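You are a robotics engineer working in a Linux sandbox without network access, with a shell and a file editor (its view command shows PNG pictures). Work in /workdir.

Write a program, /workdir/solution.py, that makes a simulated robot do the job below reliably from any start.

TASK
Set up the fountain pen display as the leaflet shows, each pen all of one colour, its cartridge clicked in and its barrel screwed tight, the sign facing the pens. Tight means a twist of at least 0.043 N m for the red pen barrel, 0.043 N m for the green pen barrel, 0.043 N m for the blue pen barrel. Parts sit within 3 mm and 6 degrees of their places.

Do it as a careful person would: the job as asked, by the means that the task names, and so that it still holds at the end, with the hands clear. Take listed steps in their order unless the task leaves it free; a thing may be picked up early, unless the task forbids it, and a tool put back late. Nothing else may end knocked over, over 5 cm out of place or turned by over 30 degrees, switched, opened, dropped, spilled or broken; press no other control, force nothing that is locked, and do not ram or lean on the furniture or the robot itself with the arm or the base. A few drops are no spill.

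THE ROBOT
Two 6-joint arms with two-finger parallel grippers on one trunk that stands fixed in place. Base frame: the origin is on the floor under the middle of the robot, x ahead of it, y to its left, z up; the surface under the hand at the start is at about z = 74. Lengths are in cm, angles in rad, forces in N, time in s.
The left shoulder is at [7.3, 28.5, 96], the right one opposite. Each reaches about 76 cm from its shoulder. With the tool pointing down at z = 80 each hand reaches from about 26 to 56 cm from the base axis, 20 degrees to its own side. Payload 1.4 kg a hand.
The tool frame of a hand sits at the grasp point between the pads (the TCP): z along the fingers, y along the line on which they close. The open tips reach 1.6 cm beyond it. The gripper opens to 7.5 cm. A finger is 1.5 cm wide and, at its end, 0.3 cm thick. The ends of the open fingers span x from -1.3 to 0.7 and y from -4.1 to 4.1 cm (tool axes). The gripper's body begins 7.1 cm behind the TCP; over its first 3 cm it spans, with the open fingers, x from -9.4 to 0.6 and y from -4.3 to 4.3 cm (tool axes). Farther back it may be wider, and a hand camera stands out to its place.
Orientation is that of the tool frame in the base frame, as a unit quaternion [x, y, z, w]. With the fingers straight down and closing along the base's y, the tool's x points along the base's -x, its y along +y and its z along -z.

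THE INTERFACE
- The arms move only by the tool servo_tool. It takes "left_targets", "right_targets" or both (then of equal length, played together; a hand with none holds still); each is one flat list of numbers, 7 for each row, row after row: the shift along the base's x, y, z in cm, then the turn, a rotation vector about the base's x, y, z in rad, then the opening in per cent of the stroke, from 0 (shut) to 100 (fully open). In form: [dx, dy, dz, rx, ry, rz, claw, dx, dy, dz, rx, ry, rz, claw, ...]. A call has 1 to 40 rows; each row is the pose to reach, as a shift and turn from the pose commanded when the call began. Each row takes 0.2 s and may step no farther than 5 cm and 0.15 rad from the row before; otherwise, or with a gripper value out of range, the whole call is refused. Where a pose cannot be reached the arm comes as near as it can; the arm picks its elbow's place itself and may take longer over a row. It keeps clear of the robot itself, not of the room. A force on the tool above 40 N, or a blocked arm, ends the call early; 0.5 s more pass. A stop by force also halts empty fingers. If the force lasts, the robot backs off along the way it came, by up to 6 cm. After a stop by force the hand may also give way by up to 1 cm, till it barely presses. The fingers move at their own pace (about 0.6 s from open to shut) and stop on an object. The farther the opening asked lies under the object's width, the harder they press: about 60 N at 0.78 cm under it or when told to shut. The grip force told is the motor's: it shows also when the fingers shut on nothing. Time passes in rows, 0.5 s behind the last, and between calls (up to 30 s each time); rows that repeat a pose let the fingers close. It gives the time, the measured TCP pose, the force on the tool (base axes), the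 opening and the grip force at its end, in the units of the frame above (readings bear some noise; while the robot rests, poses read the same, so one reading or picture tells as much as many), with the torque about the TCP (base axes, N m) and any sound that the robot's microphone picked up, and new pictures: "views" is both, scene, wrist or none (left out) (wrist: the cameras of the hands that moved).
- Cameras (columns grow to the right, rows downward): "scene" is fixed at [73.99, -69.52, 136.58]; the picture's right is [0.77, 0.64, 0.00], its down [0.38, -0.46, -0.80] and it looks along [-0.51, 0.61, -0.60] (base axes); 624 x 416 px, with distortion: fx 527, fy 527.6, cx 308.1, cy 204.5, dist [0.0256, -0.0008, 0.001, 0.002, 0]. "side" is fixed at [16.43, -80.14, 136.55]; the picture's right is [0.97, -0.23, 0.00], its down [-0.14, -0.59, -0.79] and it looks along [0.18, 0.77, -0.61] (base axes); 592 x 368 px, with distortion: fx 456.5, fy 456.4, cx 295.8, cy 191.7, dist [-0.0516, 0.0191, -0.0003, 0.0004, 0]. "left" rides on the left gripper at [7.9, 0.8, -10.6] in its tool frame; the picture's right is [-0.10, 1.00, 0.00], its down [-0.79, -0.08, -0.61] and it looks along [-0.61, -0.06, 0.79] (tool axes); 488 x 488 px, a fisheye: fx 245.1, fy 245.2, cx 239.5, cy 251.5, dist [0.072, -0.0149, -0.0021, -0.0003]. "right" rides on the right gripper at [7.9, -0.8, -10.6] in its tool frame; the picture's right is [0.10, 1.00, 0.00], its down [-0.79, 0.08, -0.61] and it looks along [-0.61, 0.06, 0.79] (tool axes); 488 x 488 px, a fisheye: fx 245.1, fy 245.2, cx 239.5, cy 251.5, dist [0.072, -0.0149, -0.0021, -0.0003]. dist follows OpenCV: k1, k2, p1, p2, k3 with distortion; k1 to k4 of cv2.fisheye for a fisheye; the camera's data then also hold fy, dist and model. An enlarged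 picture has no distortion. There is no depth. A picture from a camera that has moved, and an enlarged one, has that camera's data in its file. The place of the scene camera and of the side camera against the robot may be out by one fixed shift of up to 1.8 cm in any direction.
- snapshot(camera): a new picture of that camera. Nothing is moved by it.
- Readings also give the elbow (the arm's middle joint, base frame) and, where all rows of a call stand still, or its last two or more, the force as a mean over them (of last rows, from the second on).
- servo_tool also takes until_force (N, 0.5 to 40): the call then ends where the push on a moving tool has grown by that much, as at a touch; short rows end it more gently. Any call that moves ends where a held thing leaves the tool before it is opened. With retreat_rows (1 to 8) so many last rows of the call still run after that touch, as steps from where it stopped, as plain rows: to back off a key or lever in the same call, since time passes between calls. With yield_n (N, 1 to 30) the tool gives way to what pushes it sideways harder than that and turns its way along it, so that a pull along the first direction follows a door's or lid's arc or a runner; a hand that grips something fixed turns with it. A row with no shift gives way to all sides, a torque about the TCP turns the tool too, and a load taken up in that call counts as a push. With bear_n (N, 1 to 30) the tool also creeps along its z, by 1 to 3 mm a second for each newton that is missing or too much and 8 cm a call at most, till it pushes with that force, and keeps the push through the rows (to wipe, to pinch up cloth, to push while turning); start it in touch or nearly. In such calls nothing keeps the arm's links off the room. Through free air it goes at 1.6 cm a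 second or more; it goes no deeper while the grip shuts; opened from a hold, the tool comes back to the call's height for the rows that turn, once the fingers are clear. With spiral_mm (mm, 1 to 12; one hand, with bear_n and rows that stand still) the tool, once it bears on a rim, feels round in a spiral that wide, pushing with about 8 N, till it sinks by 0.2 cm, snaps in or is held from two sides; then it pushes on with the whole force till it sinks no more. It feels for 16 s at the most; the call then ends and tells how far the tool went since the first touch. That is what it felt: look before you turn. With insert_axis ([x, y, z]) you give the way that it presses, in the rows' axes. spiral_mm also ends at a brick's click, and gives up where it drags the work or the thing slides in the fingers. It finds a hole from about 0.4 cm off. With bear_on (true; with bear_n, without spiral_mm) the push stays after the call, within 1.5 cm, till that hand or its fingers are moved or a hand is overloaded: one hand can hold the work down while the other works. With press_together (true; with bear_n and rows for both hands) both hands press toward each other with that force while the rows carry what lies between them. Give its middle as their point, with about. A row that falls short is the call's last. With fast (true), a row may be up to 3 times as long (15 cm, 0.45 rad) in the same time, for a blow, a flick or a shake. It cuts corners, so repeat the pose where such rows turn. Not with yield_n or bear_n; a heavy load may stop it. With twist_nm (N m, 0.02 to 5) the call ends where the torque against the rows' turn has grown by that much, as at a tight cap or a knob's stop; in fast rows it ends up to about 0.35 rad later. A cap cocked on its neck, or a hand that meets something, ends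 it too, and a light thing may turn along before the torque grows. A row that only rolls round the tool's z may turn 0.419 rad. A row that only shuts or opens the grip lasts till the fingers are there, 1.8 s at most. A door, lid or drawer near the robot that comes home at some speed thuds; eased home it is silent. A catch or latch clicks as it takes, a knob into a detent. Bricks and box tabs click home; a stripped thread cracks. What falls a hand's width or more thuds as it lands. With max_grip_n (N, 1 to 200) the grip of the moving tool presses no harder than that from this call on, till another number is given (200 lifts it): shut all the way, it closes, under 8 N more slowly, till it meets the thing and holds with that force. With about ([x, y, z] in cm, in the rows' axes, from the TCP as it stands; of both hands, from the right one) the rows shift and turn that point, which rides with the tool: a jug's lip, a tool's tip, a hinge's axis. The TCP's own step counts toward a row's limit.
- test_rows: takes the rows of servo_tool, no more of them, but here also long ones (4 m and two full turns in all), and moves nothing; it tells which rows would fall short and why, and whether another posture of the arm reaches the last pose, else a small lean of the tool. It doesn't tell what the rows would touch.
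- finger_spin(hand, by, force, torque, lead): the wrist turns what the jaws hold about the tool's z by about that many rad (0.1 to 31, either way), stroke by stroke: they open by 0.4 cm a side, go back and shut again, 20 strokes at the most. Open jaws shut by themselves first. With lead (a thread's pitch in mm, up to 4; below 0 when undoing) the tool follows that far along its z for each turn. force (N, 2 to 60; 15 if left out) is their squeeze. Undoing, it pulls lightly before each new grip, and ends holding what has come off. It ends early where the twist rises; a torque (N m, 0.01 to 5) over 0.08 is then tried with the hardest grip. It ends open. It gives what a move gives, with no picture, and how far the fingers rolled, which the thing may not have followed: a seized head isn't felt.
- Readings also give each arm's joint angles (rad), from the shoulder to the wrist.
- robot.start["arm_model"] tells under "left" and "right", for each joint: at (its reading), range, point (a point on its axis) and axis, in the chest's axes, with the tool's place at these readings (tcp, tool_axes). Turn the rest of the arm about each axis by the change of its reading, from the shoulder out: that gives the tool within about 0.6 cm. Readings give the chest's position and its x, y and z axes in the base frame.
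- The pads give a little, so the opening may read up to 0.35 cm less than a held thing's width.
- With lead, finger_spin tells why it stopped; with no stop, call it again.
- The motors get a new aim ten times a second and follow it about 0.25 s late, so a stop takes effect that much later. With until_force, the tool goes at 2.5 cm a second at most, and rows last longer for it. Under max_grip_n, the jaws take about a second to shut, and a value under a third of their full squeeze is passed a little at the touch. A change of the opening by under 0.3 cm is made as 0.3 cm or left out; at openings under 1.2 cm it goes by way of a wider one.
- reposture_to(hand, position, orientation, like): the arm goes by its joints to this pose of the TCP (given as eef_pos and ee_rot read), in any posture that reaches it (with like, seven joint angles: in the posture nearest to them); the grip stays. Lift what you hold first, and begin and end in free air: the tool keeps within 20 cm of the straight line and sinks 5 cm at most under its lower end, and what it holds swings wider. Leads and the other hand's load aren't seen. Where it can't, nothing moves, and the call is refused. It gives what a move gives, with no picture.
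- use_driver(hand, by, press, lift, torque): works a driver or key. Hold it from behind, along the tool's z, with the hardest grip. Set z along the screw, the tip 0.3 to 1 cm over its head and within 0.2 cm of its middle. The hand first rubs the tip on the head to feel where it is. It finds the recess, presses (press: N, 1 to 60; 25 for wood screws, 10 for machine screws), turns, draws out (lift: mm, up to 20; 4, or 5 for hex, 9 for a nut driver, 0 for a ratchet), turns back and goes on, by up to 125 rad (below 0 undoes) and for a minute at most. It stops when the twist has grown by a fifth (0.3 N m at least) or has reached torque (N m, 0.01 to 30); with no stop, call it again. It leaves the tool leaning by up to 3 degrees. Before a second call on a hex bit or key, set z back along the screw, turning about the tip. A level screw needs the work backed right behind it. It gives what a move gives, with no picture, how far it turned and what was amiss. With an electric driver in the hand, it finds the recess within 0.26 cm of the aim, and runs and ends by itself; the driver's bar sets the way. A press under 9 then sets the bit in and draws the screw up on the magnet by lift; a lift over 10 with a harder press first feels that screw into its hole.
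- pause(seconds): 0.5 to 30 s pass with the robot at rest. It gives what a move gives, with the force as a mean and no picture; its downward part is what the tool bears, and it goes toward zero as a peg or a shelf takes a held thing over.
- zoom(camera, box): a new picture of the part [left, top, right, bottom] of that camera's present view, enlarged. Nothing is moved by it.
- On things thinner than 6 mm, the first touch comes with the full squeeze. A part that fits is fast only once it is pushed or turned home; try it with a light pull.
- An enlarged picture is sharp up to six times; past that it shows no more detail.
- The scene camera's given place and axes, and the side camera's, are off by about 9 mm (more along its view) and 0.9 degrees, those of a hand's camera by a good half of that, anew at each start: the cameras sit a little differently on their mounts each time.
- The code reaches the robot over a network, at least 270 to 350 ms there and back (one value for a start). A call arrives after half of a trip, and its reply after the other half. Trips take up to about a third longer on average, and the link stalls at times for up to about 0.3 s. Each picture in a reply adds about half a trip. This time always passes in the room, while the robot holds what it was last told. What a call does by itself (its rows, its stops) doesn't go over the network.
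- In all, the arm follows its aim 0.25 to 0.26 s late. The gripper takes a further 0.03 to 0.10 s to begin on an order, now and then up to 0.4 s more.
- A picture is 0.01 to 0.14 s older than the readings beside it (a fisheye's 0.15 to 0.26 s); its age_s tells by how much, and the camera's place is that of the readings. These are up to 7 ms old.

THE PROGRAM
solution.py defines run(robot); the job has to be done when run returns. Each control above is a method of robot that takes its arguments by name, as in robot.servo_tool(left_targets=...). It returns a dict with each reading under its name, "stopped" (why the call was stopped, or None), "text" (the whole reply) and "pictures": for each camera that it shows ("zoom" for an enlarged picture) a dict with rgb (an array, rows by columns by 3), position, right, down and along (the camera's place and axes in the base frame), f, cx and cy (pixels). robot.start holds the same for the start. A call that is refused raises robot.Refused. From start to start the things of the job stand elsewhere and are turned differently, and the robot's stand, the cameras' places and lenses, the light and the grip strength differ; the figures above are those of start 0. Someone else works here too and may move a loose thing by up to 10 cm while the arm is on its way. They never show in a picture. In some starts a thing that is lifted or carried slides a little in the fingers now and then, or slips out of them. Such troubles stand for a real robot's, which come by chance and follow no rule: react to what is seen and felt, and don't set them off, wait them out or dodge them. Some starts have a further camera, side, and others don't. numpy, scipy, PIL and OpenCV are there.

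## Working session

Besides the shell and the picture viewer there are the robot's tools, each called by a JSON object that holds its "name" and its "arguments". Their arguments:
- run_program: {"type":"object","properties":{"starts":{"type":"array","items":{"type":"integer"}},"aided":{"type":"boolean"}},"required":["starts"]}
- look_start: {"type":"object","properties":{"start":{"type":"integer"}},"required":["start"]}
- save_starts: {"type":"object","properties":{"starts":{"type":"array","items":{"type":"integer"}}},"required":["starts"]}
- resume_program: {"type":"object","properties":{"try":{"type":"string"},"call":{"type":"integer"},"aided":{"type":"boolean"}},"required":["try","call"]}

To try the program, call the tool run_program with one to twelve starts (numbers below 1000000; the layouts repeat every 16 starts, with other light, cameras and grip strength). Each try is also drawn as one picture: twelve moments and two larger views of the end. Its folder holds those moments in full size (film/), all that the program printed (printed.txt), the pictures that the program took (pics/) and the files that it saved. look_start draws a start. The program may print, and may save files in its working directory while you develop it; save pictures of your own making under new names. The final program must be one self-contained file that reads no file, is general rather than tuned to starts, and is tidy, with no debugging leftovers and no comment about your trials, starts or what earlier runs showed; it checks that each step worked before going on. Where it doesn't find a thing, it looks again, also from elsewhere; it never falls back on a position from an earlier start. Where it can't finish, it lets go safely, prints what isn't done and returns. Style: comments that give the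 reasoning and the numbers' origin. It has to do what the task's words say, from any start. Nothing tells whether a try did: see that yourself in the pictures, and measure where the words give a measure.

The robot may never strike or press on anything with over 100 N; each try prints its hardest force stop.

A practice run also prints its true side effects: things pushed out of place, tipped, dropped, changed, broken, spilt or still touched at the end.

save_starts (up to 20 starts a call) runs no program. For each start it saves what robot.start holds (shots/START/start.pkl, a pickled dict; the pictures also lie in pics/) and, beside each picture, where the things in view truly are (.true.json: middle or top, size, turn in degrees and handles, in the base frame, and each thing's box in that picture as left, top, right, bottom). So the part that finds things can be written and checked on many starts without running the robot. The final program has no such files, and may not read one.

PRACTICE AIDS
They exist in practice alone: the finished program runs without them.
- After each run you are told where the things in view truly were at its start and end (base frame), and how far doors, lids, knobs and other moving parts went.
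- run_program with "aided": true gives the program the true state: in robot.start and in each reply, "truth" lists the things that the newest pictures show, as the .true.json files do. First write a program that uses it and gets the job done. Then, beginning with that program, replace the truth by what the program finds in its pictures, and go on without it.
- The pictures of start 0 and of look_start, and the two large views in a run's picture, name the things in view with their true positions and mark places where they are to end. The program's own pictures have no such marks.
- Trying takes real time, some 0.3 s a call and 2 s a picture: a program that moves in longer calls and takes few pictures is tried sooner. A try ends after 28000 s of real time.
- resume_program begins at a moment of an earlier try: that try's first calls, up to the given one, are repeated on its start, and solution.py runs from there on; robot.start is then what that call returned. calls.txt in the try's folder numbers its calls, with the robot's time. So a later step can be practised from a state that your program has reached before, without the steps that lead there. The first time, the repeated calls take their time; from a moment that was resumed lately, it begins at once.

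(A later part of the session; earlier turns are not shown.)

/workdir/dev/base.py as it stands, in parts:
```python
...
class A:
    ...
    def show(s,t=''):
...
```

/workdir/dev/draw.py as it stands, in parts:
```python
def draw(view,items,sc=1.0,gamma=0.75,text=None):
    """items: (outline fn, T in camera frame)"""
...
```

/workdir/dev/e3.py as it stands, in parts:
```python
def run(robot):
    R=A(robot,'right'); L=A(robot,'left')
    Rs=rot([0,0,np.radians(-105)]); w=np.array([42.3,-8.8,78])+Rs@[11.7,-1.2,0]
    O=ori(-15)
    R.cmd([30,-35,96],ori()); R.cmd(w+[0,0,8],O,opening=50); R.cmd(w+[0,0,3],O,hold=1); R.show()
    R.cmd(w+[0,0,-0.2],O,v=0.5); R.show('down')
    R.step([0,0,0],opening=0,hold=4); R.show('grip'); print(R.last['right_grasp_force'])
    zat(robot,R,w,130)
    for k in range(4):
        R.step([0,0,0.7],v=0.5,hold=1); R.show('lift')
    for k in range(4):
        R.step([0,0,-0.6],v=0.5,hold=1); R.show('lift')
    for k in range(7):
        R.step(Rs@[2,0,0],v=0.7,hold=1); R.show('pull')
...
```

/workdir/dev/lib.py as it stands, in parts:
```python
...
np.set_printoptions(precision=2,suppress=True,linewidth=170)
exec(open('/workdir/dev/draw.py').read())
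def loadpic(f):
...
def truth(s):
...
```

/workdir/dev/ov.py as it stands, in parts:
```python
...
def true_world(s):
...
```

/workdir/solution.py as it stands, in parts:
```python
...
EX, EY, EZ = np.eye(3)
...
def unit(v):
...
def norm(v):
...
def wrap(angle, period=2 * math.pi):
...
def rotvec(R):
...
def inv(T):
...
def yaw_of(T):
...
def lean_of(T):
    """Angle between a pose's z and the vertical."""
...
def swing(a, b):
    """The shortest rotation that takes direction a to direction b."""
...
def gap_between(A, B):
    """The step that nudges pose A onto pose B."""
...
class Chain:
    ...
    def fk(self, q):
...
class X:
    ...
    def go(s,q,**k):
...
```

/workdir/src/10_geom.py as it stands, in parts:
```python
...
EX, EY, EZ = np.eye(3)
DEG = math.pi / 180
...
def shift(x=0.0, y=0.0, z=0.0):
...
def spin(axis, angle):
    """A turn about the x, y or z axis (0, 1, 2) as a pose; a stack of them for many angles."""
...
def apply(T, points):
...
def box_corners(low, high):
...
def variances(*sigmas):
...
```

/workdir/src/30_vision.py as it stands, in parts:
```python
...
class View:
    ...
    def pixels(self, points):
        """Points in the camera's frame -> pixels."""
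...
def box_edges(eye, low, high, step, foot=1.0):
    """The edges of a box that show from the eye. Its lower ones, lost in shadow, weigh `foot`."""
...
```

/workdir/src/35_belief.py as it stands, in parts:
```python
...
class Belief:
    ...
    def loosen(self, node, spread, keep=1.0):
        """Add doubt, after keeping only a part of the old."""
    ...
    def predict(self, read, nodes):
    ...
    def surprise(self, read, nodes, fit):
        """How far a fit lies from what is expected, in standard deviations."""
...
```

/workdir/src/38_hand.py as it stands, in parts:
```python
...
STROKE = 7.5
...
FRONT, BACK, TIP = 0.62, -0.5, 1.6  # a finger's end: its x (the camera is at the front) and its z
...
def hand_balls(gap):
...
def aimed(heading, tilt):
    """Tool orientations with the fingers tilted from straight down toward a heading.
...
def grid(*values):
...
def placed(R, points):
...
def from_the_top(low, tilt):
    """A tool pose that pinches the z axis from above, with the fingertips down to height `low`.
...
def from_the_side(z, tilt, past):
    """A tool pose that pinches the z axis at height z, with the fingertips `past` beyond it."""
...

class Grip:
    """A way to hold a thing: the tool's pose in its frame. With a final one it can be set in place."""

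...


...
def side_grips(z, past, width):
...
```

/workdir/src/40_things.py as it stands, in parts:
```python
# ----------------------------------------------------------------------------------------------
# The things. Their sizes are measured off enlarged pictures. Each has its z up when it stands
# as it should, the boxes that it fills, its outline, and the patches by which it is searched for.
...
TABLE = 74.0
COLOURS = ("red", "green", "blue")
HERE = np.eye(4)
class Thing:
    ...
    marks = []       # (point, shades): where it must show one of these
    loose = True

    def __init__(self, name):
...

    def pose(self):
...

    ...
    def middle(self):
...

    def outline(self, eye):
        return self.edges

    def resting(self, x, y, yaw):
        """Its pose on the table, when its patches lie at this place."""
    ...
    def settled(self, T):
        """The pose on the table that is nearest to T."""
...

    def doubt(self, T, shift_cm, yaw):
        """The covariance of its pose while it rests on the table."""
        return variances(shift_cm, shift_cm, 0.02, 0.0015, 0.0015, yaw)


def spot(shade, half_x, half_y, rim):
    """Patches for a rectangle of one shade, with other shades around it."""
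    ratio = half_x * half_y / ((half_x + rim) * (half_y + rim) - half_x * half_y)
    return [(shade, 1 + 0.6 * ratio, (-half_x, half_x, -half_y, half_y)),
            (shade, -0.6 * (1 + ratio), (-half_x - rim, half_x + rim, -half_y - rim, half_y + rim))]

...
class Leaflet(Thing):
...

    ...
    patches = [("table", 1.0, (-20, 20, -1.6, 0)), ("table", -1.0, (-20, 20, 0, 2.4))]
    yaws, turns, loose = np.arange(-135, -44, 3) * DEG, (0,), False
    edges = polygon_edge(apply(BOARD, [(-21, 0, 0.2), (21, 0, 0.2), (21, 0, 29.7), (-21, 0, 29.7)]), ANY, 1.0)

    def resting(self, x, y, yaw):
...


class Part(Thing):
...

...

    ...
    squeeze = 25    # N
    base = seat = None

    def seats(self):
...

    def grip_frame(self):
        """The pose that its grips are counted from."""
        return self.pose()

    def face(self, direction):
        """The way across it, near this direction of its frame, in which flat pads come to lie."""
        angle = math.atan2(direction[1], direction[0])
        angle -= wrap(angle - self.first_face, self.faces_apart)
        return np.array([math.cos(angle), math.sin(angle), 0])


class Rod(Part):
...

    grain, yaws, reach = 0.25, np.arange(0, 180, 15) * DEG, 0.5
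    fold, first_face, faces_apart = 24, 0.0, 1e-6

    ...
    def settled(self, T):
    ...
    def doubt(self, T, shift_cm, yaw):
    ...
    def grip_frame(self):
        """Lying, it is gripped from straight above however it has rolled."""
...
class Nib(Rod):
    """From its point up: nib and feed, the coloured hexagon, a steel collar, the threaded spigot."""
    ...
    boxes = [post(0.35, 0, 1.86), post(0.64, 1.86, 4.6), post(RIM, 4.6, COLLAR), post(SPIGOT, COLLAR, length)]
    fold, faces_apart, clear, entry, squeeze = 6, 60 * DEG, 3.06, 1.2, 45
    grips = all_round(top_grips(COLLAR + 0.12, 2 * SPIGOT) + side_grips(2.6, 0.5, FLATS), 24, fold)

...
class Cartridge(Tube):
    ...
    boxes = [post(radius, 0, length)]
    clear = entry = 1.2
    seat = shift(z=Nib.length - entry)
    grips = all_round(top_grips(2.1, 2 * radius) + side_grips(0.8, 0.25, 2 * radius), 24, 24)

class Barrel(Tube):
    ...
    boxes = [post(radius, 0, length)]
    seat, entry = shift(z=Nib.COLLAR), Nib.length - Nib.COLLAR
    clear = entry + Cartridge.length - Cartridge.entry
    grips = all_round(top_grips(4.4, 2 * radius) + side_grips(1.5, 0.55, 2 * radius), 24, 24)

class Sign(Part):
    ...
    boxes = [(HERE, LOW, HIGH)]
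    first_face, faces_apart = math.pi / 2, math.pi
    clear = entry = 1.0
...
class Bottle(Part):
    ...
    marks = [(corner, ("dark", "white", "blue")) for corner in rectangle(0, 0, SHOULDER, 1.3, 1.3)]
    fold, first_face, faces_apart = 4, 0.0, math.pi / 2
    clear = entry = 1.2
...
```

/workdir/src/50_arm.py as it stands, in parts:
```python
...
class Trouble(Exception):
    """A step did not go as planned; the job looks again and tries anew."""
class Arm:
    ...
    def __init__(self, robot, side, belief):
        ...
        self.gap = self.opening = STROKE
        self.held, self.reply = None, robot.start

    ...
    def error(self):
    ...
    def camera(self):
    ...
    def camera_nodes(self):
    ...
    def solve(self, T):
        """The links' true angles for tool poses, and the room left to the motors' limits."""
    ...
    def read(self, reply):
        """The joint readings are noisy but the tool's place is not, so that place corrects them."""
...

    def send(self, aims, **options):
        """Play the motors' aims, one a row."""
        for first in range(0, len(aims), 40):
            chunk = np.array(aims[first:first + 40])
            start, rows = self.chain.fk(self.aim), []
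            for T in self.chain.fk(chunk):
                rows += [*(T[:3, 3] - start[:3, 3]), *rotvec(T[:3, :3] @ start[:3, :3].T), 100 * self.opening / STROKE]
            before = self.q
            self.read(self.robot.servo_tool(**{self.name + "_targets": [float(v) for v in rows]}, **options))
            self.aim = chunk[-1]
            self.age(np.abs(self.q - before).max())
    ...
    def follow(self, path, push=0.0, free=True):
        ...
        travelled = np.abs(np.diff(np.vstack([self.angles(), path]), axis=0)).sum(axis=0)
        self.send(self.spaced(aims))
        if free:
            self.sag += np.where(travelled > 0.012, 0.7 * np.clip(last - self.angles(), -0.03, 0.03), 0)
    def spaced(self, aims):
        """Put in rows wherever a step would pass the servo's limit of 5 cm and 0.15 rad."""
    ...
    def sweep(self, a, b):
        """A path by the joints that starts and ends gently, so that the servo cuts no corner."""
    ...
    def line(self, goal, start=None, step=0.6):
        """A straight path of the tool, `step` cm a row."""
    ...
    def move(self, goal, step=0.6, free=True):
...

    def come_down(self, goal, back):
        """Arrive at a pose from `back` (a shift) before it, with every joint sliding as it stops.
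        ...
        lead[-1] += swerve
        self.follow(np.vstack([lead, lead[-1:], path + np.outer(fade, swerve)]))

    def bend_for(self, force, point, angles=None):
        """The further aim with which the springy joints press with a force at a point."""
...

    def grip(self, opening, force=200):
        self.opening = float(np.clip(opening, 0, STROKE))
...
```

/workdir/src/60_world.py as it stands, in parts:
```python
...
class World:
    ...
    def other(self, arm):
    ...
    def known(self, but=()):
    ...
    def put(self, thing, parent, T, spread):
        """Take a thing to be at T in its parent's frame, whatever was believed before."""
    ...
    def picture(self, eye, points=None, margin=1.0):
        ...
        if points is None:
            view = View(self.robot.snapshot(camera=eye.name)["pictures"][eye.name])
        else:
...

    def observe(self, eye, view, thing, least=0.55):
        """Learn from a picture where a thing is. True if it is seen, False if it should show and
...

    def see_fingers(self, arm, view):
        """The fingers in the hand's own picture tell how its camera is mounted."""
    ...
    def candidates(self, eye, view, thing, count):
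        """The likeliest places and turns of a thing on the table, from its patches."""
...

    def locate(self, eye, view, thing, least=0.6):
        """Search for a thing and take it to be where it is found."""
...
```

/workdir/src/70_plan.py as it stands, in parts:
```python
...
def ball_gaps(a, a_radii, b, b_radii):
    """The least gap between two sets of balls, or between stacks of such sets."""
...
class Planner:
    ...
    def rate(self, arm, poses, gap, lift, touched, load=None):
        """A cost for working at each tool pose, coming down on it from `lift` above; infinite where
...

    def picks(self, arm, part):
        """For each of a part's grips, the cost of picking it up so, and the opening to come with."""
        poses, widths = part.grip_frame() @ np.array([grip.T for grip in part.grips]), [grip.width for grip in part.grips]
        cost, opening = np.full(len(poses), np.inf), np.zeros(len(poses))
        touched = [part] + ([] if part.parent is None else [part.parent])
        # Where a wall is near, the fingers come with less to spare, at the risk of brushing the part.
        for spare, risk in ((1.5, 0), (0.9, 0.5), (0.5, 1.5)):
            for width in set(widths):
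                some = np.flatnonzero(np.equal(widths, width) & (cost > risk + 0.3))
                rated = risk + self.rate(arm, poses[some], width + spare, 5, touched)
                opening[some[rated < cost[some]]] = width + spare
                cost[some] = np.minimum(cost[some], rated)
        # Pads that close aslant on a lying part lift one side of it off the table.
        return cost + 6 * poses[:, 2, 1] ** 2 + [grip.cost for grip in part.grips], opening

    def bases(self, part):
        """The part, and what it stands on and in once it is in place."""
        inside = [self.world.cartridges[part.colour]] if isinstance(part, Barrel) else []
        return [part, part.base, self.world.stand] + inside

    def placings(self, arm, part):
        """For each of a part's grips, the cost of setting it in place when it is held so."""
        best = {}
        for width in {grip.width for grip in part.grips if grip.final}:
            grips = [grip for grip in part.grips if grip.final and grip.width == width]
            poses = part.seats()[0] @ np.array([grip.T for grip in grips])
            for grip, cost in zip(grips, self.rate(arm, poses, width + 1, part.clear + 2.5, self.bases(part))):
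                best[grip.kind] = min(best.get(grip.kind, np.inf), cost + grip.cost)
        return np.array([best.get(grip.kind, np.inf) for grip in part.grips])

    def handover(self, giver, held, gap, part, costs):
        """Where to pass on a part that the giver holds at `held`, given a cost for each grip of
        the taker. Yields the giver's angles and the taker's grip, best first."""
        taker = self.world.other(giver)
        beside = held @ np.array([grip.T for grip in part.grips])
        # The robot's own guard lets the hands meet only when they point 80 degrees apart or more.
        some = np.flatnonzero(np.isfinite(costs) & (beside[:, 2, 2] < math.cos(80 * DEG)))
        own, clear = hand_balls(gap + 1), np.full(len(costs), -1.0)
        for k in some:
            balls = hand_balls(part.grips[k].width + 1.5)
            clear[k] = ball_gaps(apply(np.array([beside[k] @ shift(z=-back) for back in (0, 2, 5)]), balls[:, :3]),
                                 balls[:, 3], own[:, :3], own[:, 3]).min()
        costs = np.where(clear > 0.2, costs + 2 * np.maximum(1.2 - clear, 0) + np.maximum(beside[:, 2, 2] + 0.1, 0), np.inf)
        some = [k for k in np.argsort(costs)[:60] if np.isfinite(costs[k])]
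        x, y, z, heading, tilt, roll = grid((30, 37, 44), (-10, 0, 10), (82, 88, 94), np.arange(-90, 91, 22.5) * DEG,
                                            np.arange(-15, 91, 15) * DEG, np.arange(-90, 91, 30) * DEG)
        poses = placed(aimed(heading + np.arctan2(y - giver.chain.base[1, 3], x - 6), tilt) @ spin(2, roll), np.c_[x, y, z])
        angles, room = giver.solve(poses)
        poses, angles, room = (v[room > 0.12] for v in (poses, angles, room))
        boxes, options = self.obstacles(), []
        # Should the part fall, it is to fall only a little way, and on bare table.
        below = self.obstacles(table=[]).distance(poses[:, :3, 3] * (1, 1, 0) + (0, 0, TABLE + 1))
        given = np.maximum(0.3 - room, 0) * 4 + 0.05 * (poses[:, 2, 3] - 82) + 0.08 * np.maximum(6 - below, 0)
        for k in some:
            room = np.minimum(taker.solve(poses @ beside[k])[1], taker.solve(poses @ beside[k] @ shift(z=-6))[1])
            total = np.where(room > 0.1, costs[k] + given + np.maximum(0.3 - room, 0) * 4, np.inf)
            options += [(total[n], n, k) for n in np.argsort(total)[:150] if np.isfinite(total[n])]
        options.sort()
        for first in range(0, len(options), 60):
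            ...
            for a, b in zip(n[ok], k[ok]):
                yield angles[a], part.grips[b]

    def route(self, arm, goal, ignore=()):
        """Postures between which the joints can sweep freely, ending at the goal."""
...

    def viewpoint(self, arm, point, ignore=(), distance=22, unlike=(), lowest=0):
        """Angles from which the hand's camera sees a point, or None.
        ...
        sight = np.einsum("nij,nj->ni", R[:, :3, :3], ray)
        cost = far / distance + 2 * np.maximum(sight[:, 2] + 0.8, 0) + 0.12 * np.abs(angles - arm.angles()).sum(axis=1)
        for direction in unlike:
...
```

View /workdir/dev/a.png

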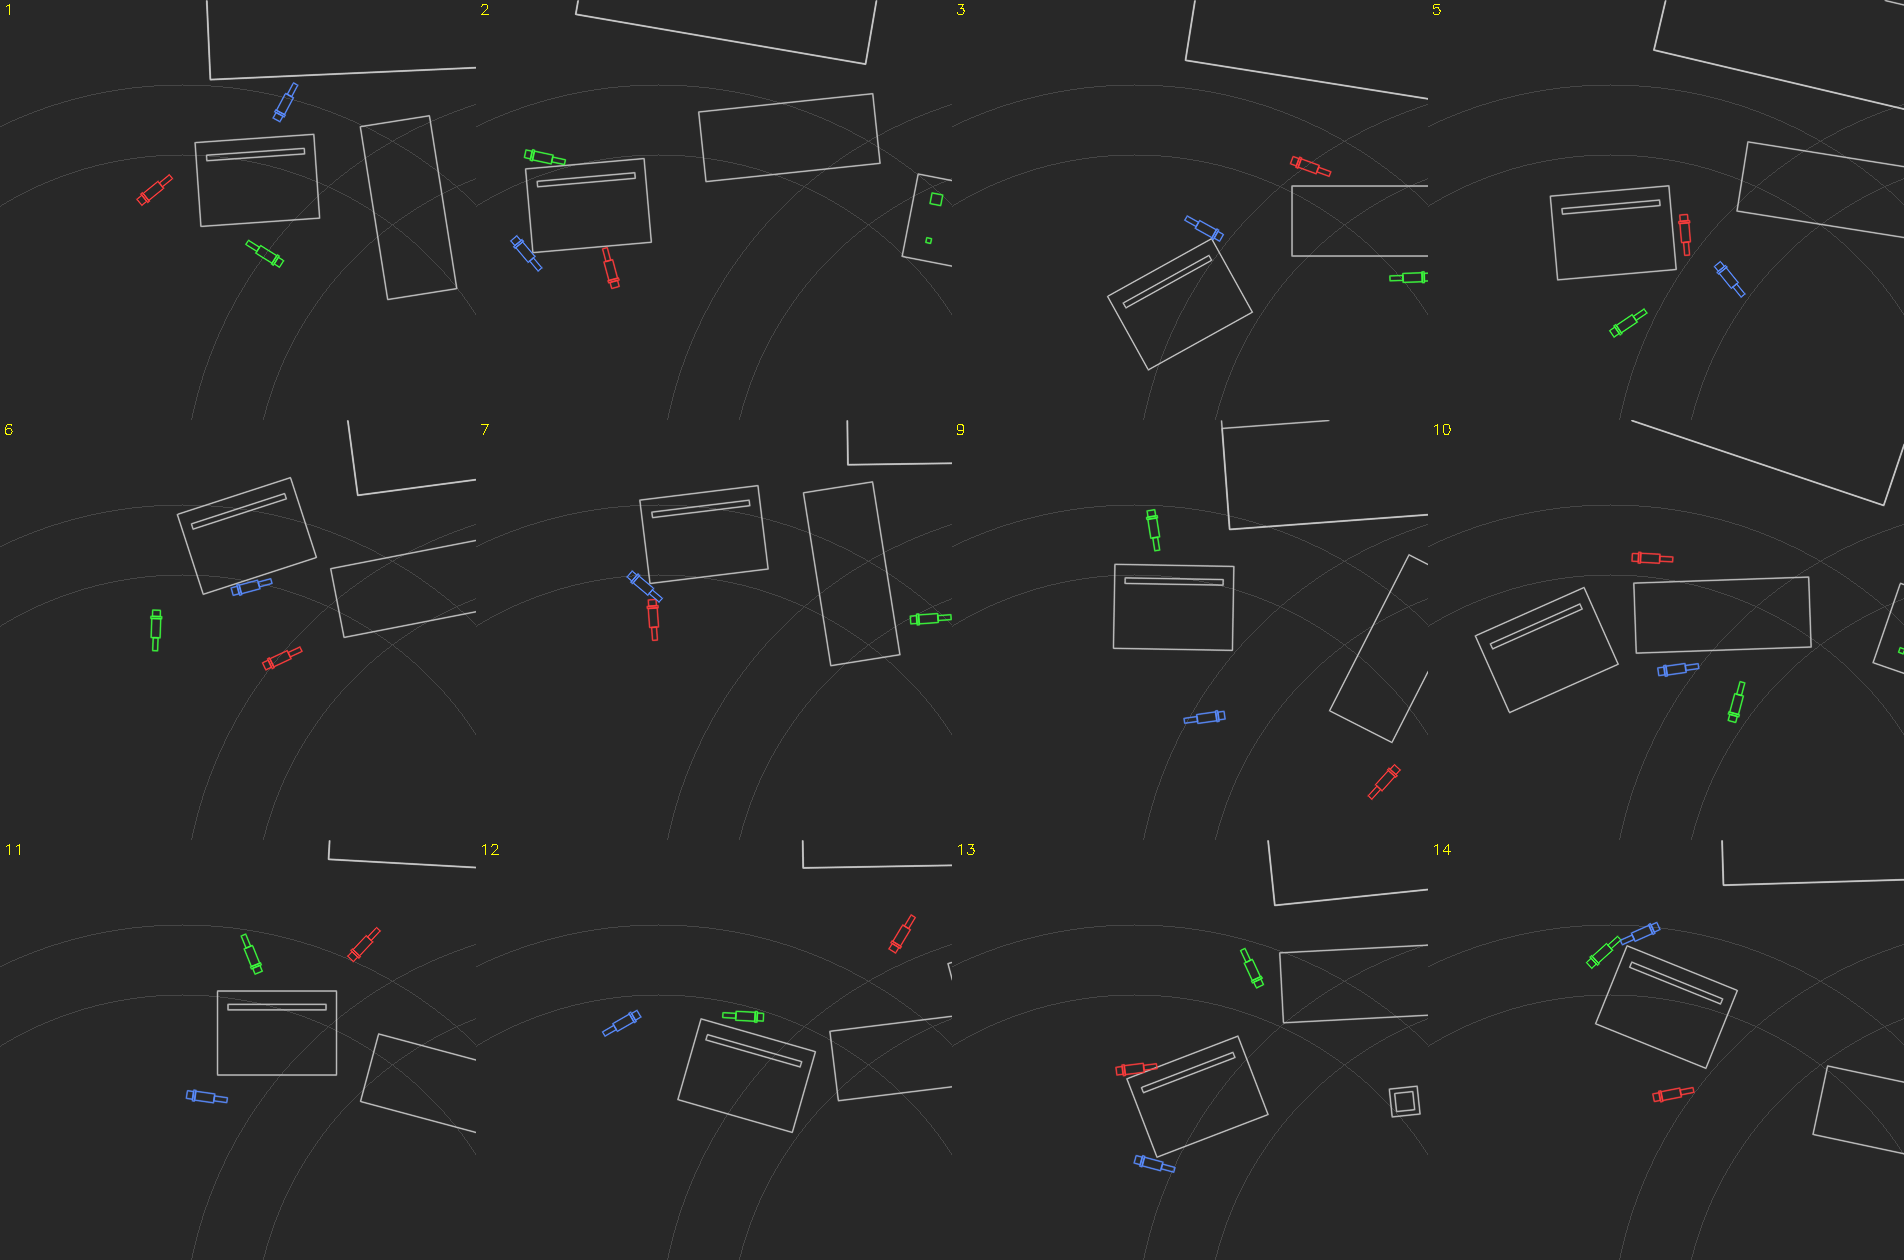

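```bash
cd /workdir; cat > /tmp/t4.py <<'E'
exec(open('/workdir/dev/ov.py').read())
for s in range(16):
    tr=truth(s)
    for c in COLOURS:
        t=tr[c+' nib unit']
        if t['tilt']!=89 or abs(t['centre'][2]-74.7)>.11: print(s,c,t)
def opts(part,zs,ms,sg):
    T=part.grip_frame(); out=[]
    for z in zs:
      for m in ms:
        for sig in sg:
          for way in(-1,1):
            for lean in(-55,-45,-35,-25,-12,0,12,25,35,45,55):
                P=T@spin(2,sig*DEG+(0 if way>0 else math.pi))@from_the_side(z,way*(90+lean),0.45)
                c=apply(T,z*EZ); P=shift(*c)@spin(2,m*DEG)@shift(*-c)@P
                w=1.26 if z<4.6 else 1.1
                out.append((P,w/math.cos(m*DEG)+1.3*abs(math.tan(m*DEG)),(m/25)**2+(sig/18)**2+(lean/40)**2,(z,m,sig,way*(90+lean))))
    return out
for s in range(16):
    w=true_world(s); pl=Planner(w); line=[]
    for part in w.nibs.values():
        O=opts(part,(2.6,3.6),(0,-15,15,-30,30,-42,42),(0,-12,12,-24,24,-34,34)); best=(99,)
        for a in w.arms:
          for spare,risk in((1.5,0),(.9,.5),(.5,1.5)):
            for wd in {o[1] for o in O}:
                S=[o for o in O if o[1]==wd]; P=np.array([o[0] for o in S]); g=wd+spare
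                low=apply(P,box_corners((BACK,-g/2-.3,TIP),(FRONT,g/2+.3,TIP)))[...,2].min(axis=1)
                P[:,2,3]+=TABLE+0.1-low
                c=pl.rate(a,P,g,5,[part])+risk+[o[2] for o in S]; k=c.argmin()
                if c[k]<best[0]: best=(round(c[k],1),a.name[0],spare,S[k][3])
        if best[0]>1.5: line.append('%s %s'%(part.colour,' '.join(map(str,best))))
    print(s,*line,sep=' | ',flush=True)
E
python /tmp/t4.py
```

```text
4 blue {'name': 'blue nib unit', 'centre': [59.0, 22.6, 74.7], 'size': [1.6, 1.6, 5.8], 'yaw': 149.0, 'tilt': 87, 'foot_top_z': [73.5, 75.9]}
5 red {'name': 'red nib unit', 'centre': [44.5, 19.3, 74.7], 'size': [1.6, 1.6, 5.8], 'yaw': 95.0, 'tilt': 87, 'foot_top_z': [73.5, 75.9], 'box': [295, 203, 305, 222]}
9 green {'name': 'green nib unit', 'centre': [62.3, 27.2, 74.7], 'size': [1.6, 1.6, 5.8], 'yaw': 99.0, 'tilt': 87, 'foot_top_z': [73.5, 75.9]}
0
1 | blue 3.0 l 1.5 (3.6, 30, 12, -65)
2 | green 99 | blue 4.0 l 0.5 (3.6, 0, -12, 78)
3
4
5 | red 2.4 l 0.9 (3.6, 0, 12, 115)
6 | blue 99
7 | blue 3.5 l 1.5 (3.6, 30, -12, 90)
8
9
10 | red 1.6 l 1.5 (3.6, 15, 0, -65)
11 | red 3.4 l 1.5 (3.6, 15, -12, -55) | green 1.8 l 1.5 (3.6, -15, 0, -65)
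12 | red 2.4 r 1.5 (3.6, 0, -24, -65) | green 4.6 l 0.9 (3.6, 30, 0, 90)
13 | red 3.5 l 1.5 (3.6, -42, 0, 90) | blue 2.1 l 1.5 (3.6, 30, 0, 90)
14 | blue 99
15 | blue 1.6 l 1.5 (3.6, -15, 0, -55)
```

```bash
cd /workdir; python - <<'E'
h=open('src/38_hand.py').read()
i=h.index('class Grip:')
h=h[:i]+'''def lowest_tip(T, gap, down):
    """How far the fingertips of a hand at T reach in a direction."""
    return float((apply(T, box_corners((BACK, -gap / 2 - 0.3, TIP), (FRONT, gap / 2 + 0.3, TIP))) @ down).max())


class Grip:
    """A way to hold a thing: the tool's pose T in its frame. With a final one it can be set in place.

    The fingers may shut on it askew, from the pose `entry` with `span` between them, and turn it.
    """

    def __init__(self, T, width, cost, final, kind=None, entry=None, span=None):
        self.T, self.width, self.cost, self.final, self.kind = T, width, cost, final, kind
        self.entry, self.span = T if entry is None else entry, span or width

    def askew(self, point, axis, angle, cost):
        """The same grip, begun with the hand turned about an axis through a point of the thing."""
        entry = shift(*point) @ spin(axis, angle * DEG) @ shift(*np.negative(point)) @ self.T
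        span = self.width / math.cos(angle * DEG) + 1.4 * abs(math.tan(angle * DEG))
        return Grip(self.T, self.width, self.cost + cost, self.final, self.kind, entry, span)


def all_round(grips, count, fold):
    """Grips from `count` headings round the z axis. Those that the thing's symmetry (`fold` times
    in a turn) makes alike are of one kind."""
    return [Grip(spin(2, 2 * math.pi * k / count) @ grip.T, grip.width, grip.cost, grip.final,
                 (grip, k % max(1, count // fold))) for grip in grips for k in range(count)]


def top_grips(low, width, cost=0.0):
    """A tilt of about 15 degrees keeps the hand under its wrist, where it is stiffest."""
    return [Grip(from_the_top(low, tilt), width, cost + ((tilt - 15) / 35) ** 2, True)
            for tilt in (-15, 0, 10, 20, 30, 38, 45, 52, 59)]


def table_grips(places, radius, width):
    """Grips on a rod that lies with its x pointing down, with the fingertips on the table.

    To reach far or keep off a wall, the hand may lean along the rod and across it, and may come
    askew: the rod then swivels into line as the fingers shut.
    """
    grips = []
    for (z, cost), way, lean, across in itertools.product(
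            places, (-1, 1), (0, -12, 12, -25, 25, -35, 35, -45, 45, -55, 55), (0, -12, 12, -24, 24, -33, 33)):
        T = spin(2, (across + 90 - 90 * way) * DEG) @ from_the_side(z, way * (90 + lean), 0.6 * radius)
        grip = Grip(shift(x=radius - lowest_tip(T, width, EX)) @ T, width,
                    cost + (lean / 40) ** 2 + (across / 17) ** 2, False)
        grips += [grip.askew((0, 0, z), 0, angle, (angle / 24) ** 2) for angle in (0, -15, 15, -28, 28, -40, 40)]
    return grips
'''
open('src/38_hand.py','w').write(h)

s=open('src/40_things.py').read()
s=s.replace("grips = all_round(top_grips(COLLAR + 0.12, 2 * SPIGOT) + side_grips(2.6, 0.5, FLATS), 24, fold)",
 "grips = all_round(top_grips(COLLAR + 0.12, 2 * SPIGOT), 24, fold)\n    lying_grips = table_grips([(2.7, 0), (3.5, 0.6)], radius, FLATS)")
s=s.replace("grips = all_round(top_grips(2.1, 2 * radius) + side_grips(0.8, 0.25, 2 * radius), 24, 24)",
 "grips = all_round(top_grips(2.1, 2 * radius), 24, 24)\n    lying_grips = table_grips([(0.7, 0)], radius, 2 * radius)")
s=s.replace("grips = all_round(top_grips(4.4, 2 * radius) + side_grips(1.5, 0.55, 2 * radius), 24, 24)",
 "grips = all_round(top_grips(4.4, 2 * radius), 24, 24)\n    lying_grips = table_grips([(2.4, 0), (1.2, 0.5)], radius, 2 * radius)")
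s=s.replace('''    def grip_frame(self):
        """The pose that its grips are counted from."""
        return self.pose()
''','''    def lies(self):
        return False

    def grip_frame(self):
        """The pose that its grips are counted from."""
        return self.pose()

    def pick_grips(self):
        return self.grips
''')
s=s.replace('''    def grip_frame(self):
        """Lying, it is gripped from straight above however it has rolled."""
        T = self.pose()
        return T @ spin(2, math.atan2(-T[2, 1], -T[2, 0])) if self.parent is None else T
''','''    def lies(self):
        return self.parent is None

    def grip_frame(self):
        """Lying, it is gripped from above however it has rolled."""
        T = self.pose()
        return T @ spin(2, math.atan2(-T[2, 1], -T[2, 0])) if self.lies() else T

    def pick_grips(self):
        return self.lying_grips if self.lies() else self.grips
''')
s=s.replace('''    def outline(self, eye):
        return box_edges(eye, self.LOW, self.HIGH, 0.35)
''','''    def pick_grips(self):
        """Out of easy reach it is pinched askew, and comes into line as it leaves the slot."""
        return self.grips + [grip.askew(apply(grip.T, (0, 0, 0.9)), 0, angle, 1 + (angle / 14) ** 2)
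                             for grip in self.grips for angle in (-10, 10, -17, 17, -24, 24)]

    def outline(self, eye):
        return box_edges(eye, self.LOW, self.HIGH, 0.35)
''')
s=s.replace('''    def doubt(self, T, shift_cm, yaw):
        """The covariance of its pose while it rests on the table."""
        return variances(shift_cm, shift_cm, 0.02, 0.0015, 0.0015, yaw)
''','''    def doubt(self, T, shift_cm, yaw):
        """The covariance of its pose while it rests on the table."""
        return variances(shift_cm, shift_cm, 0.02, 0.0015, 0.0015, yaw)

    def play(self, size):
        """The covariance of a shift by about `size` cm, such as it can make where it is."""
        if self.parent is None:
            return self.doubt(self.pose(), size, size / 8) - self.doubt(self.pose(), 0, 0)
        return variances(*[size] * 3, *[size / 6] * 3)
''')
open('src/40_things.py','w').write(s)

p=open('src/70_plan.py').read()
i,j=p.index('    def picks('),p.index('    def bases(')
p=p[:i]+'''    def picks(self, arm, part):
        """The ways to pick a part up, as (cost, grip, opening to come with), best first."""
        grips, found = part.pick_grips(), {}
        touched = [part] + ([] if part.parent is None else [part.parent])
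        # Where a wall is near, the fingers come with less to spare, at the risk of brushing the part.
        for (spare, risk), span in itertools.product(((1.5, 0), (0.9, 0.6), (0.5, 1.6)), {grip.span for grip in grips}):
            some = [grip for grip in grips if grip.span == span and found.get(grip, (np.inf,))[0] > grip.cost + risk + 0.3]
            if some:
                poses = np.array([self.open_pose(part, grip, span + spare) for grip in some])
                for grip, cost in zip(some, self.rate(arm, poses, span + spare, 5, touched)):
                    if cost + grip.cost + risk < found.get(grip, (np.inf,))[0]:
                        found[grip] = (cost + grip.cost + risk, grip, span + spare)
        return sorted(found.values(), key=lambda pick: pick[0])

    @staticmethod
    def open_pose(part, grip, opening):
        """The tool's pose for a grip while the fingers are still open: one may rest on the table."""
        T = part.grip_frame() @ grip.entry
        return shift(z=max(0, TABLE + 0.05 + lowest_tip(T, opening, -EZ))) @ T

'''+p[j:]
i,j=p.index('    def placings('),p.index('        x, y, z, heading, tilt, roll = grid')
p=p[:i]+'''    def placings(self, arm, part):
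        """For each kind of grip with which the arm can set a part in place, the cost of that."""
        best = {}
        for width in {grip.width for grip in part.grips}:
            grips = [grip for grip in part.grips if grip.width == width]
            poses = part.seats()[0] @ np.array([grip.T for grip in grips])
            for grip, cost in zip(grips, self.rate(arm, poses, width + 1, part.clear + 2.5, self.bases(part))):
                if cost + grip.cost < best.get(grip.kind, np.inf):
                    best[grip.kind] = cost + grip.cost
        return best

    def best_seat(self, arm, part):
        """Which of its like seats the held part can best be set in, or None."""
        poses = part.seats() @ inv(part.node.value)
        cost = self.rate(arm, poses, arm.gap + 1, part.clear + 2.5, self.bases(part), self.load(arm))
        cost += 0.3 * np.square(arm.solve(poses)[0][:, 4:] * (2, 1)).sum(axis=1)
        return int(cost.argmin()) if np.isfinite(cost.min()) else None

    def meetings(self, held, gap, part, placings):
        """The grips, with their costs, by which a part held at `held` in one hand can be taken by
        the other, and then set in place."""
        own, found = hand_balls(gap + 0.8), []
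        for grip in part.grips:
            beside = held @ grip.T
            # The robot's own guard keeps hands apart that point nearly the same way.
            if grip.kind in placings and (beside[2, 2] < math.cos(80 * DEG) or norm(beside[:3, 3]) > 8):
                balls = hand_balls(grip.width + 1.2)
                way = np.array([beside @ shift(z=-back) for back in (0, 2, 5)])
                clear = ball_gaps(apply(way, balls[:, :3]), balls[:, 3], own[:, :3], own[:, 3]).min()
                if clear > 0.2:
                    found.append((placings[grip.kind] + 2 * max(1.2 - clear, 0) + max(beside[2, 2] + 0.1, 0), grip))
        return sorted(found, key=lambda meeting: meeting[0])

    def handovers(self, giver, held, gap, meetings):
        """Where the hands can meet: yields the giver's angles and the taker's grip, best first."""
        taker, meetings = self.world.other(giver), meetings[:60]
        beside = np.array([held @ grip.T for _, grip in meetings])
'''+p[j:]
p=p.replace("        for k in some:\n            room = np.minimum(taker","        for k, (cost, _) in enumerate(meetings):\n            room = np.minimum(taker")
p=p.replace("costs[k] + given","cost + given").replace("yield angles[a], part.grips[b]","yield angles[a], meetings[b][1]")
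open('src/70_plan.py','w').write(p)

a=open('src/50_arm.py').read()
a=a.replace("    def come_down(self, goal, back):","    def come_down(self, goal, back, free=True):").replace("path + np.outer(fade, swerve)]))","path + np.outer(fade, swerve)]), free=free)")
i=a.index('    def grip(self')
a=a[:i]+'''    def press(self, force, point, since=0.0, rows=4):
        """Build up a push at a point of the hand from the part `since` of it, or let it go."""
        self.follow(np.tile(self.target, (rows, 1)), np.outer(np.linspace(*since, rows + 1)[1:],
                                                              self.bend_for(force, point, self.target)), False)

    def grip(self, opening, force=200):
        self.opening = float(np.clip(opening, 0, STROKE))
        self.send([self.aim] * (2 if opening > 0 else 4), max_grip_n=force)

    def can_reach(self, poses):
        """Whether the robot's own guard lets the tool through these poses."""
        aims = self.solve(np.array(poses))[0] - self.error() + self.sag
        return "fall short" not in self.robot.test_rows(**self.rows(aims))["text"]
'''
a=a.replace('''    def send(self, aims, **options):
        """Play the motors' aims, one a row."""
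        for first in range(0, len(aims), 40):
            chunk = np.array(aims[first:first + 40])
            start, rows = self.chain.fk(self.aim), []
            for T in self.chain.fk(chunk):
                rows += [*(T[:3, 3] - start[:3, 3]), *rotvec(T[:3, :3] @ start[:3, :3].T), 100 * self.opening / STROKE]
            before = self.q
            self.read(self.robot.servo_tool(**{self.name + "_targets": [float(v) for v in rows]}, **options))
''','''    def rows(self, aims):
        start, rows = self.chain.fk(self.aim), []
        for T in self.chain.fk(aims):
            rows += [*(T[:3, 3] - start[:3, 3]), *rotvec(T[:3, :3] @ start[:3, :3].T), 100 * self.opening / STROKE]
        return {self.name + "_targets": [float(v) for v in rows]}

    def send(self, aims, **options):
        """Play the motors' aims, one a row."""
        for first in range(0, len(aims), 40):
            chunk, before = np.array(aims[first:first + 40]), self.q
            self.read(self.robot.servo_tool(**self.rows(chunk), **options))
''')
a=a.replace("        self.send(self.spaced(aims))\n","        self.target = last\n        self.send(self.spaced(aims))\n")
a=a.replace("        self.held, self.reply = None, robot.start","        self.held, self.reply, self.target = None, robot.start, self.q")
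a=a.replace('''    def press(self, force, point, since=0.0, rows=4):
        """Build up a push at a point of the hand from the part `since` of it, or let it go."""
        self.follow(np.tile(self.target, (rows, 1)), np.outer(np.linspace(*since, rows + 1)[1:],
                                                              self.bend_for(force, point, self.target)), False)
''','''    def press(self, forces, point):
        """Stay at the last target and push down at a point, with one force for each row."""
        self.follow(np.tile(self.target, (len(forces), 1)), np.outer(forces, self.bend_for(-EZ, point, self.target)), False)
''')
open('src/50_arm.py','w').write(a)

w=open('src/60_world.py').read()
i,j=w.index('    def observe('),w.index('    def see_fingers')
w=w[:i]+'''    def observe(self, eye, view, thing, least=0.6):
        """Learn from a picture where a thing is. True if it is seen, False if it should show and
        does not, None if too little of it could show."""
        fit = self.fit(eye, view, thing)
        if fit.seen < 14:
            return None
        if fit.agree < 0.8 and thing.loose:
            play = thing.play(0.5)
            wider = self.fit(eye, view, thing, extra=play)
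            if wider.seen >= 14 and wider.agree > max(fit.agree + 0.12, least + 0.08):
                self.belief.loosen(thing.node, play)
                fit = wider
        if fit.agree < least:
            return False
        self.learn(eye, thing, fit)
        return True

    def doubt_between(self, a, b, point=(0, 0, 0)):
        """The covariance of a's pose against b, at a point of a."""
        return self.belief.predict(lambda: inv(b.pose()) @ a.pose() @ shift(*point), a.nodes() + b.nodes())[1]

'''+w[j:]
i=w.index('    def locate(')
w=w[:i]+'''    def locate(self, eye, view, thing, least=0.6, anew=True):
        """Search for a thing and take it to be where it is found; without `anew`, only if that
        fits what is believed."""
        fit = self.search(eye, view, thing, least)
        if fit is None:
            return False
        read, nodes = lambda: inv(eye.camera()) @ thing.pose(), eye.camera_nodes() + thing.nodes()
        if not thing.known or thing.parent is not None or self.belief.surprise(read, nodes, fit) > 6:
            if not anew:
                return False
            T = thing.settled(eye.camera() @ fit.T)
            self.put(thing, None, T, thing.doubt(T, 10, 0.5))
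        self.learn(eye, thing, fit)
        return True
'''
open('src/60_world.py','w').write(w)
E
cat > src/75_look.py <<'E'


# ----------------------------------------------------------------------------------------------
# Getting about and finding things.
# ----------------------------------------------------------------------------------------------


class Lookout:
    def __init__(self, robot):
        self.world = World(robot)
        self.planner = Planner(self.world)

    def travel(self, arm, angles, ignore=()):
        stops = self.planner.route(arm, angles, ignore)
        arm.follow(np.vstack([arm.sweep(a, b) for a, b in zip(stops, stops[1:])]))

    def park(self, arm):
        """Out to its own side, where it hides little and is out of the other arm's way."""
        side = np.sign(arm.chain.base[1, 3])
        angles = arm.solve(placed(aimed(0.9 * side, 0), (23, 50 * side, 99)))[0]
        if np.abs(angles - arm.angles()).max() > 0.15:
            self.travel(arm, angles)

    def nearest_arms(self, point):
        return sorted(self.world.arms, key=lambda arm: norm(arm.chain.base[:3, 3] - point))

    def go_and_see(self, arm, point, **options):
        """Point the hand's camera at a place. False if the arm cannot."""
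        self.park(self.world.other(arm))
        angles = self.planner.viewpoint(arm, point, **options)
        if angles is not None:
            self.travel(arm, angles)
        return angles is not None

    def look(self, eye, things, points=None, margin=1.0):
        """Take an enlarged picture and learn from it. Tells for each thing whether it was seen."""
        world = self.world
        view = world.picture(eye, things[-1].corners() if points is None else points, margin)
        if eye in world.arms:
            world.see_fingers(eye, view)
        for block in (world.stand, world.nib_holder, world.barrel_holder):
            if block.known and block not in things:
                world.observe(eye, view, block, 0.8)
        return [world.observe(eye, view, thing) for thing in things]

    def spot(self, eye, view, thing):
        """Search a whole picture for a thing, and make sure of it in an enlarged one."""
        for x, y, yaw, _ in self.world.candidates(eye, view, thing, 2):
            T = thing.resting(x, y, yaw)
            corners = np.vstack([apply(T @ local, box_corners(low, high)) for local, low, high in thing.boxes])
            if self.world.locate(eye, self.world.picture(eye, corners, 3.0), thing, thing.sure):
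                return True
        return False

    def find(self, things):
        """Find things anywhere on the table: from the fixed cameras, then with the hands'."""
        world, missing = self.world, list(things)
        last = [thing.middle() for thing in things if thing.known]
        for thing in things:
            thing.known = False

        def search(eye):
            view = world.picture(eye)
            for thing in list(missing):
                if self.spot(eye, view, thing):
                    missing.remove(thing)
                    self.furnish(thing)
            return not missing

        for arm in world.arms:
            self.park(arm)
        if any(search(eye) for eye in world.fixed):
            return
        # What they cannot see lies behind something, so the hands look down from all over.
        places = [(x, y, TABLE) for x in (58, 36) for y in (24, 42, 6, -12, -30, -45)]
        places.sort(key=lambda place: min([norm(place - point) for point in last], default=0))
        for place in map(np.array, places):
            arm = self.nearest_arms(place)[0]
            if self.go_and_see(arm, place, distance=24, lowest=90, steep=True) and search(arm):
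                return
        raise Trouble("cannot find the " + ", the ".join(thing.name for thing in missing))

    def furnish(self, holder):
        """What stands in a holder is known as soon as the holder is."""
        world = self.world
        if holder is world.nib_holder and not world.sign.known:
            world.put(world.sign, holder, holder.SIGN, variances(0.05, 0.05, 0.03, 0.03, 0.005, 0.005))
        if holder is world.barrel_holder and not world.barrels["red"].known:
            self.set_out(world.barrels, COLOURS)
            self.set_out(world.cartridges, COLOURS)

    def set_out(self, parts, order):
        holder = self.world.barrel_holder
        for colour, x in zip(order, holder.PLACES):
            part = parts[colour]
            self.world.put(part, holder, shift(x, *part.in_holder), variances(0.03, 0.03, 0.02, 0.012, 0.012, 0.1))

    def read_colours(self, eye):
        """Which colour stands where in the barrel holder. False if the picture leaves a doubt."""
        world, holder = self.world, self.world.barrel_holder
        view = world.picture(eye, np.vstack([holder.corners(), holder.middle() + 9 * EZ]))
        if not world.observe(eye, view, holder):
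            return False
        for parts in (world.barrels, world.cartridges):
            rod, votes = parts["red"], []
            for x in holder.PLACES:
                points = np.add((x, *rod.in_holder), np.outer(np.linspace(0.35, 0.7, 8) * rod.length, EZ))
                shades = view.shades(view.pixels(apply(inv(eye.camera()) @ holder.pose(), points)), world.table_colour[eye])
                votes.append({colour: int(np.sum(shades == SHADES.index(colour))) for colour in COLOURS})
            tally = sorted((sum(vote[colour] for vote, colour in zip(votes, order)), order)
                           for order in itertools.permutations(COLOURS))
            if tally[-1][0] < tally[-2][0] + 5:
                return False
            self.set_out(parts, tally[-1][1])
        return True

    def calibrate(self, arm):
        """The joints read some degrees wrong. Views of the stand from three sides tell by how much."""
        world, sides = self.world, []
        holders = sorted((world.nib_holder, world.barrel_holder), key=lambda h: norm(h.middle() - arm.chain.base[:3, 3]))
        for turn in range(7):
            target = holders[0] if len(sides) == 1 and turn < 4 else world.stand
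            if not self.go_and_see(arm, target.middle(), ignore=[target], distance=26 + 2 * turn % 6, unlike=sides, lowest=93):
                continue
            view = world.picture(arm)
            world.see_fingers(arm, view)
            if not sides:
                world.locate(arm, view, world.stand, 0.75, anew=False)
            if any([world.observe(arm, view, block, 0.75) for block in (world.stand, *holders)]):
                self.look(arm, [target])
                if target is world.barrel_holder and not self.colours_known:
                    self.colours_known = self.read_colours(arm)
                sides.append(unit(target.middle() - arm.camera()[:3, 3]))
            if len(sides) == 3:
                return
        if not sides:
            raise Trouble(f"the {arm.name} hand's camera does not find the stand")

    def survey(self):
        world = self.world
        for arm in world.arms:
            world.see_fingers(arm, arm.lens)
        # Till all is found, the hands keep above the tallest part and short of the leaflet.
        self.planner.unexplored = [(HERE, (14, -70, TABLE), (90, 70, 85)), (HERE, (60, -70, TABLE), (90, 70, 101))]
        self.find([world.stand, world.barrel_holder, world.nib_holder, world.leaflet])
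        self.planner.unexplored.pop()
        for eye in world.fixed[1:]:
            self.look(eye, [world.stand], margin=12)
        self.colours_known = any(self.read_colours(eye) for eye in world.fixed)
        for arm in world.arms:
            self.calibrate(arm)
        for arm in self.nearest_arms(world.barrel_holder.middle()) * 2:
            if not self.colours_known and self.go_and_see(arm, world.barrel_holder.middle(), ignore=world.things):
                self.colours_known = self.read_colours(arm)
        if not self.colours_known:
            raise Trouble("cannot tell the colours in the barrel holder")
        self.find([world.bottle, *world.nibs.values()])
        self.planner.unexplored = []
E
cat > src/80_skills.py <<'E'


# ----------------------------------------------------------------------------------------------
# Picking parts up, passing them from hand to hand, and setting them in place.
# ----------------------------------------------------------------------------------------------


class Hands(Lookout):
    def close_in(self, arm, goal, back, look, within):
        """Bring the tool to goal(), which shifts as look() improves the belief."""
        for _ in range(4):
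            arm.come_down(goal(), back)
            look()
            miss = goal()[:3, 3] - arm.pose()[:3, 3]
            along = miss @ unit(back)
            if norm(miss - along * unit(back)) < within and abs(along) < 0.3:
                return

    def insist_on(self, arm, part):
        """Look at a part with the hand's camera; it must not be missing."""
        if self.look(arm, [part], margin=2.0)[0] is False:
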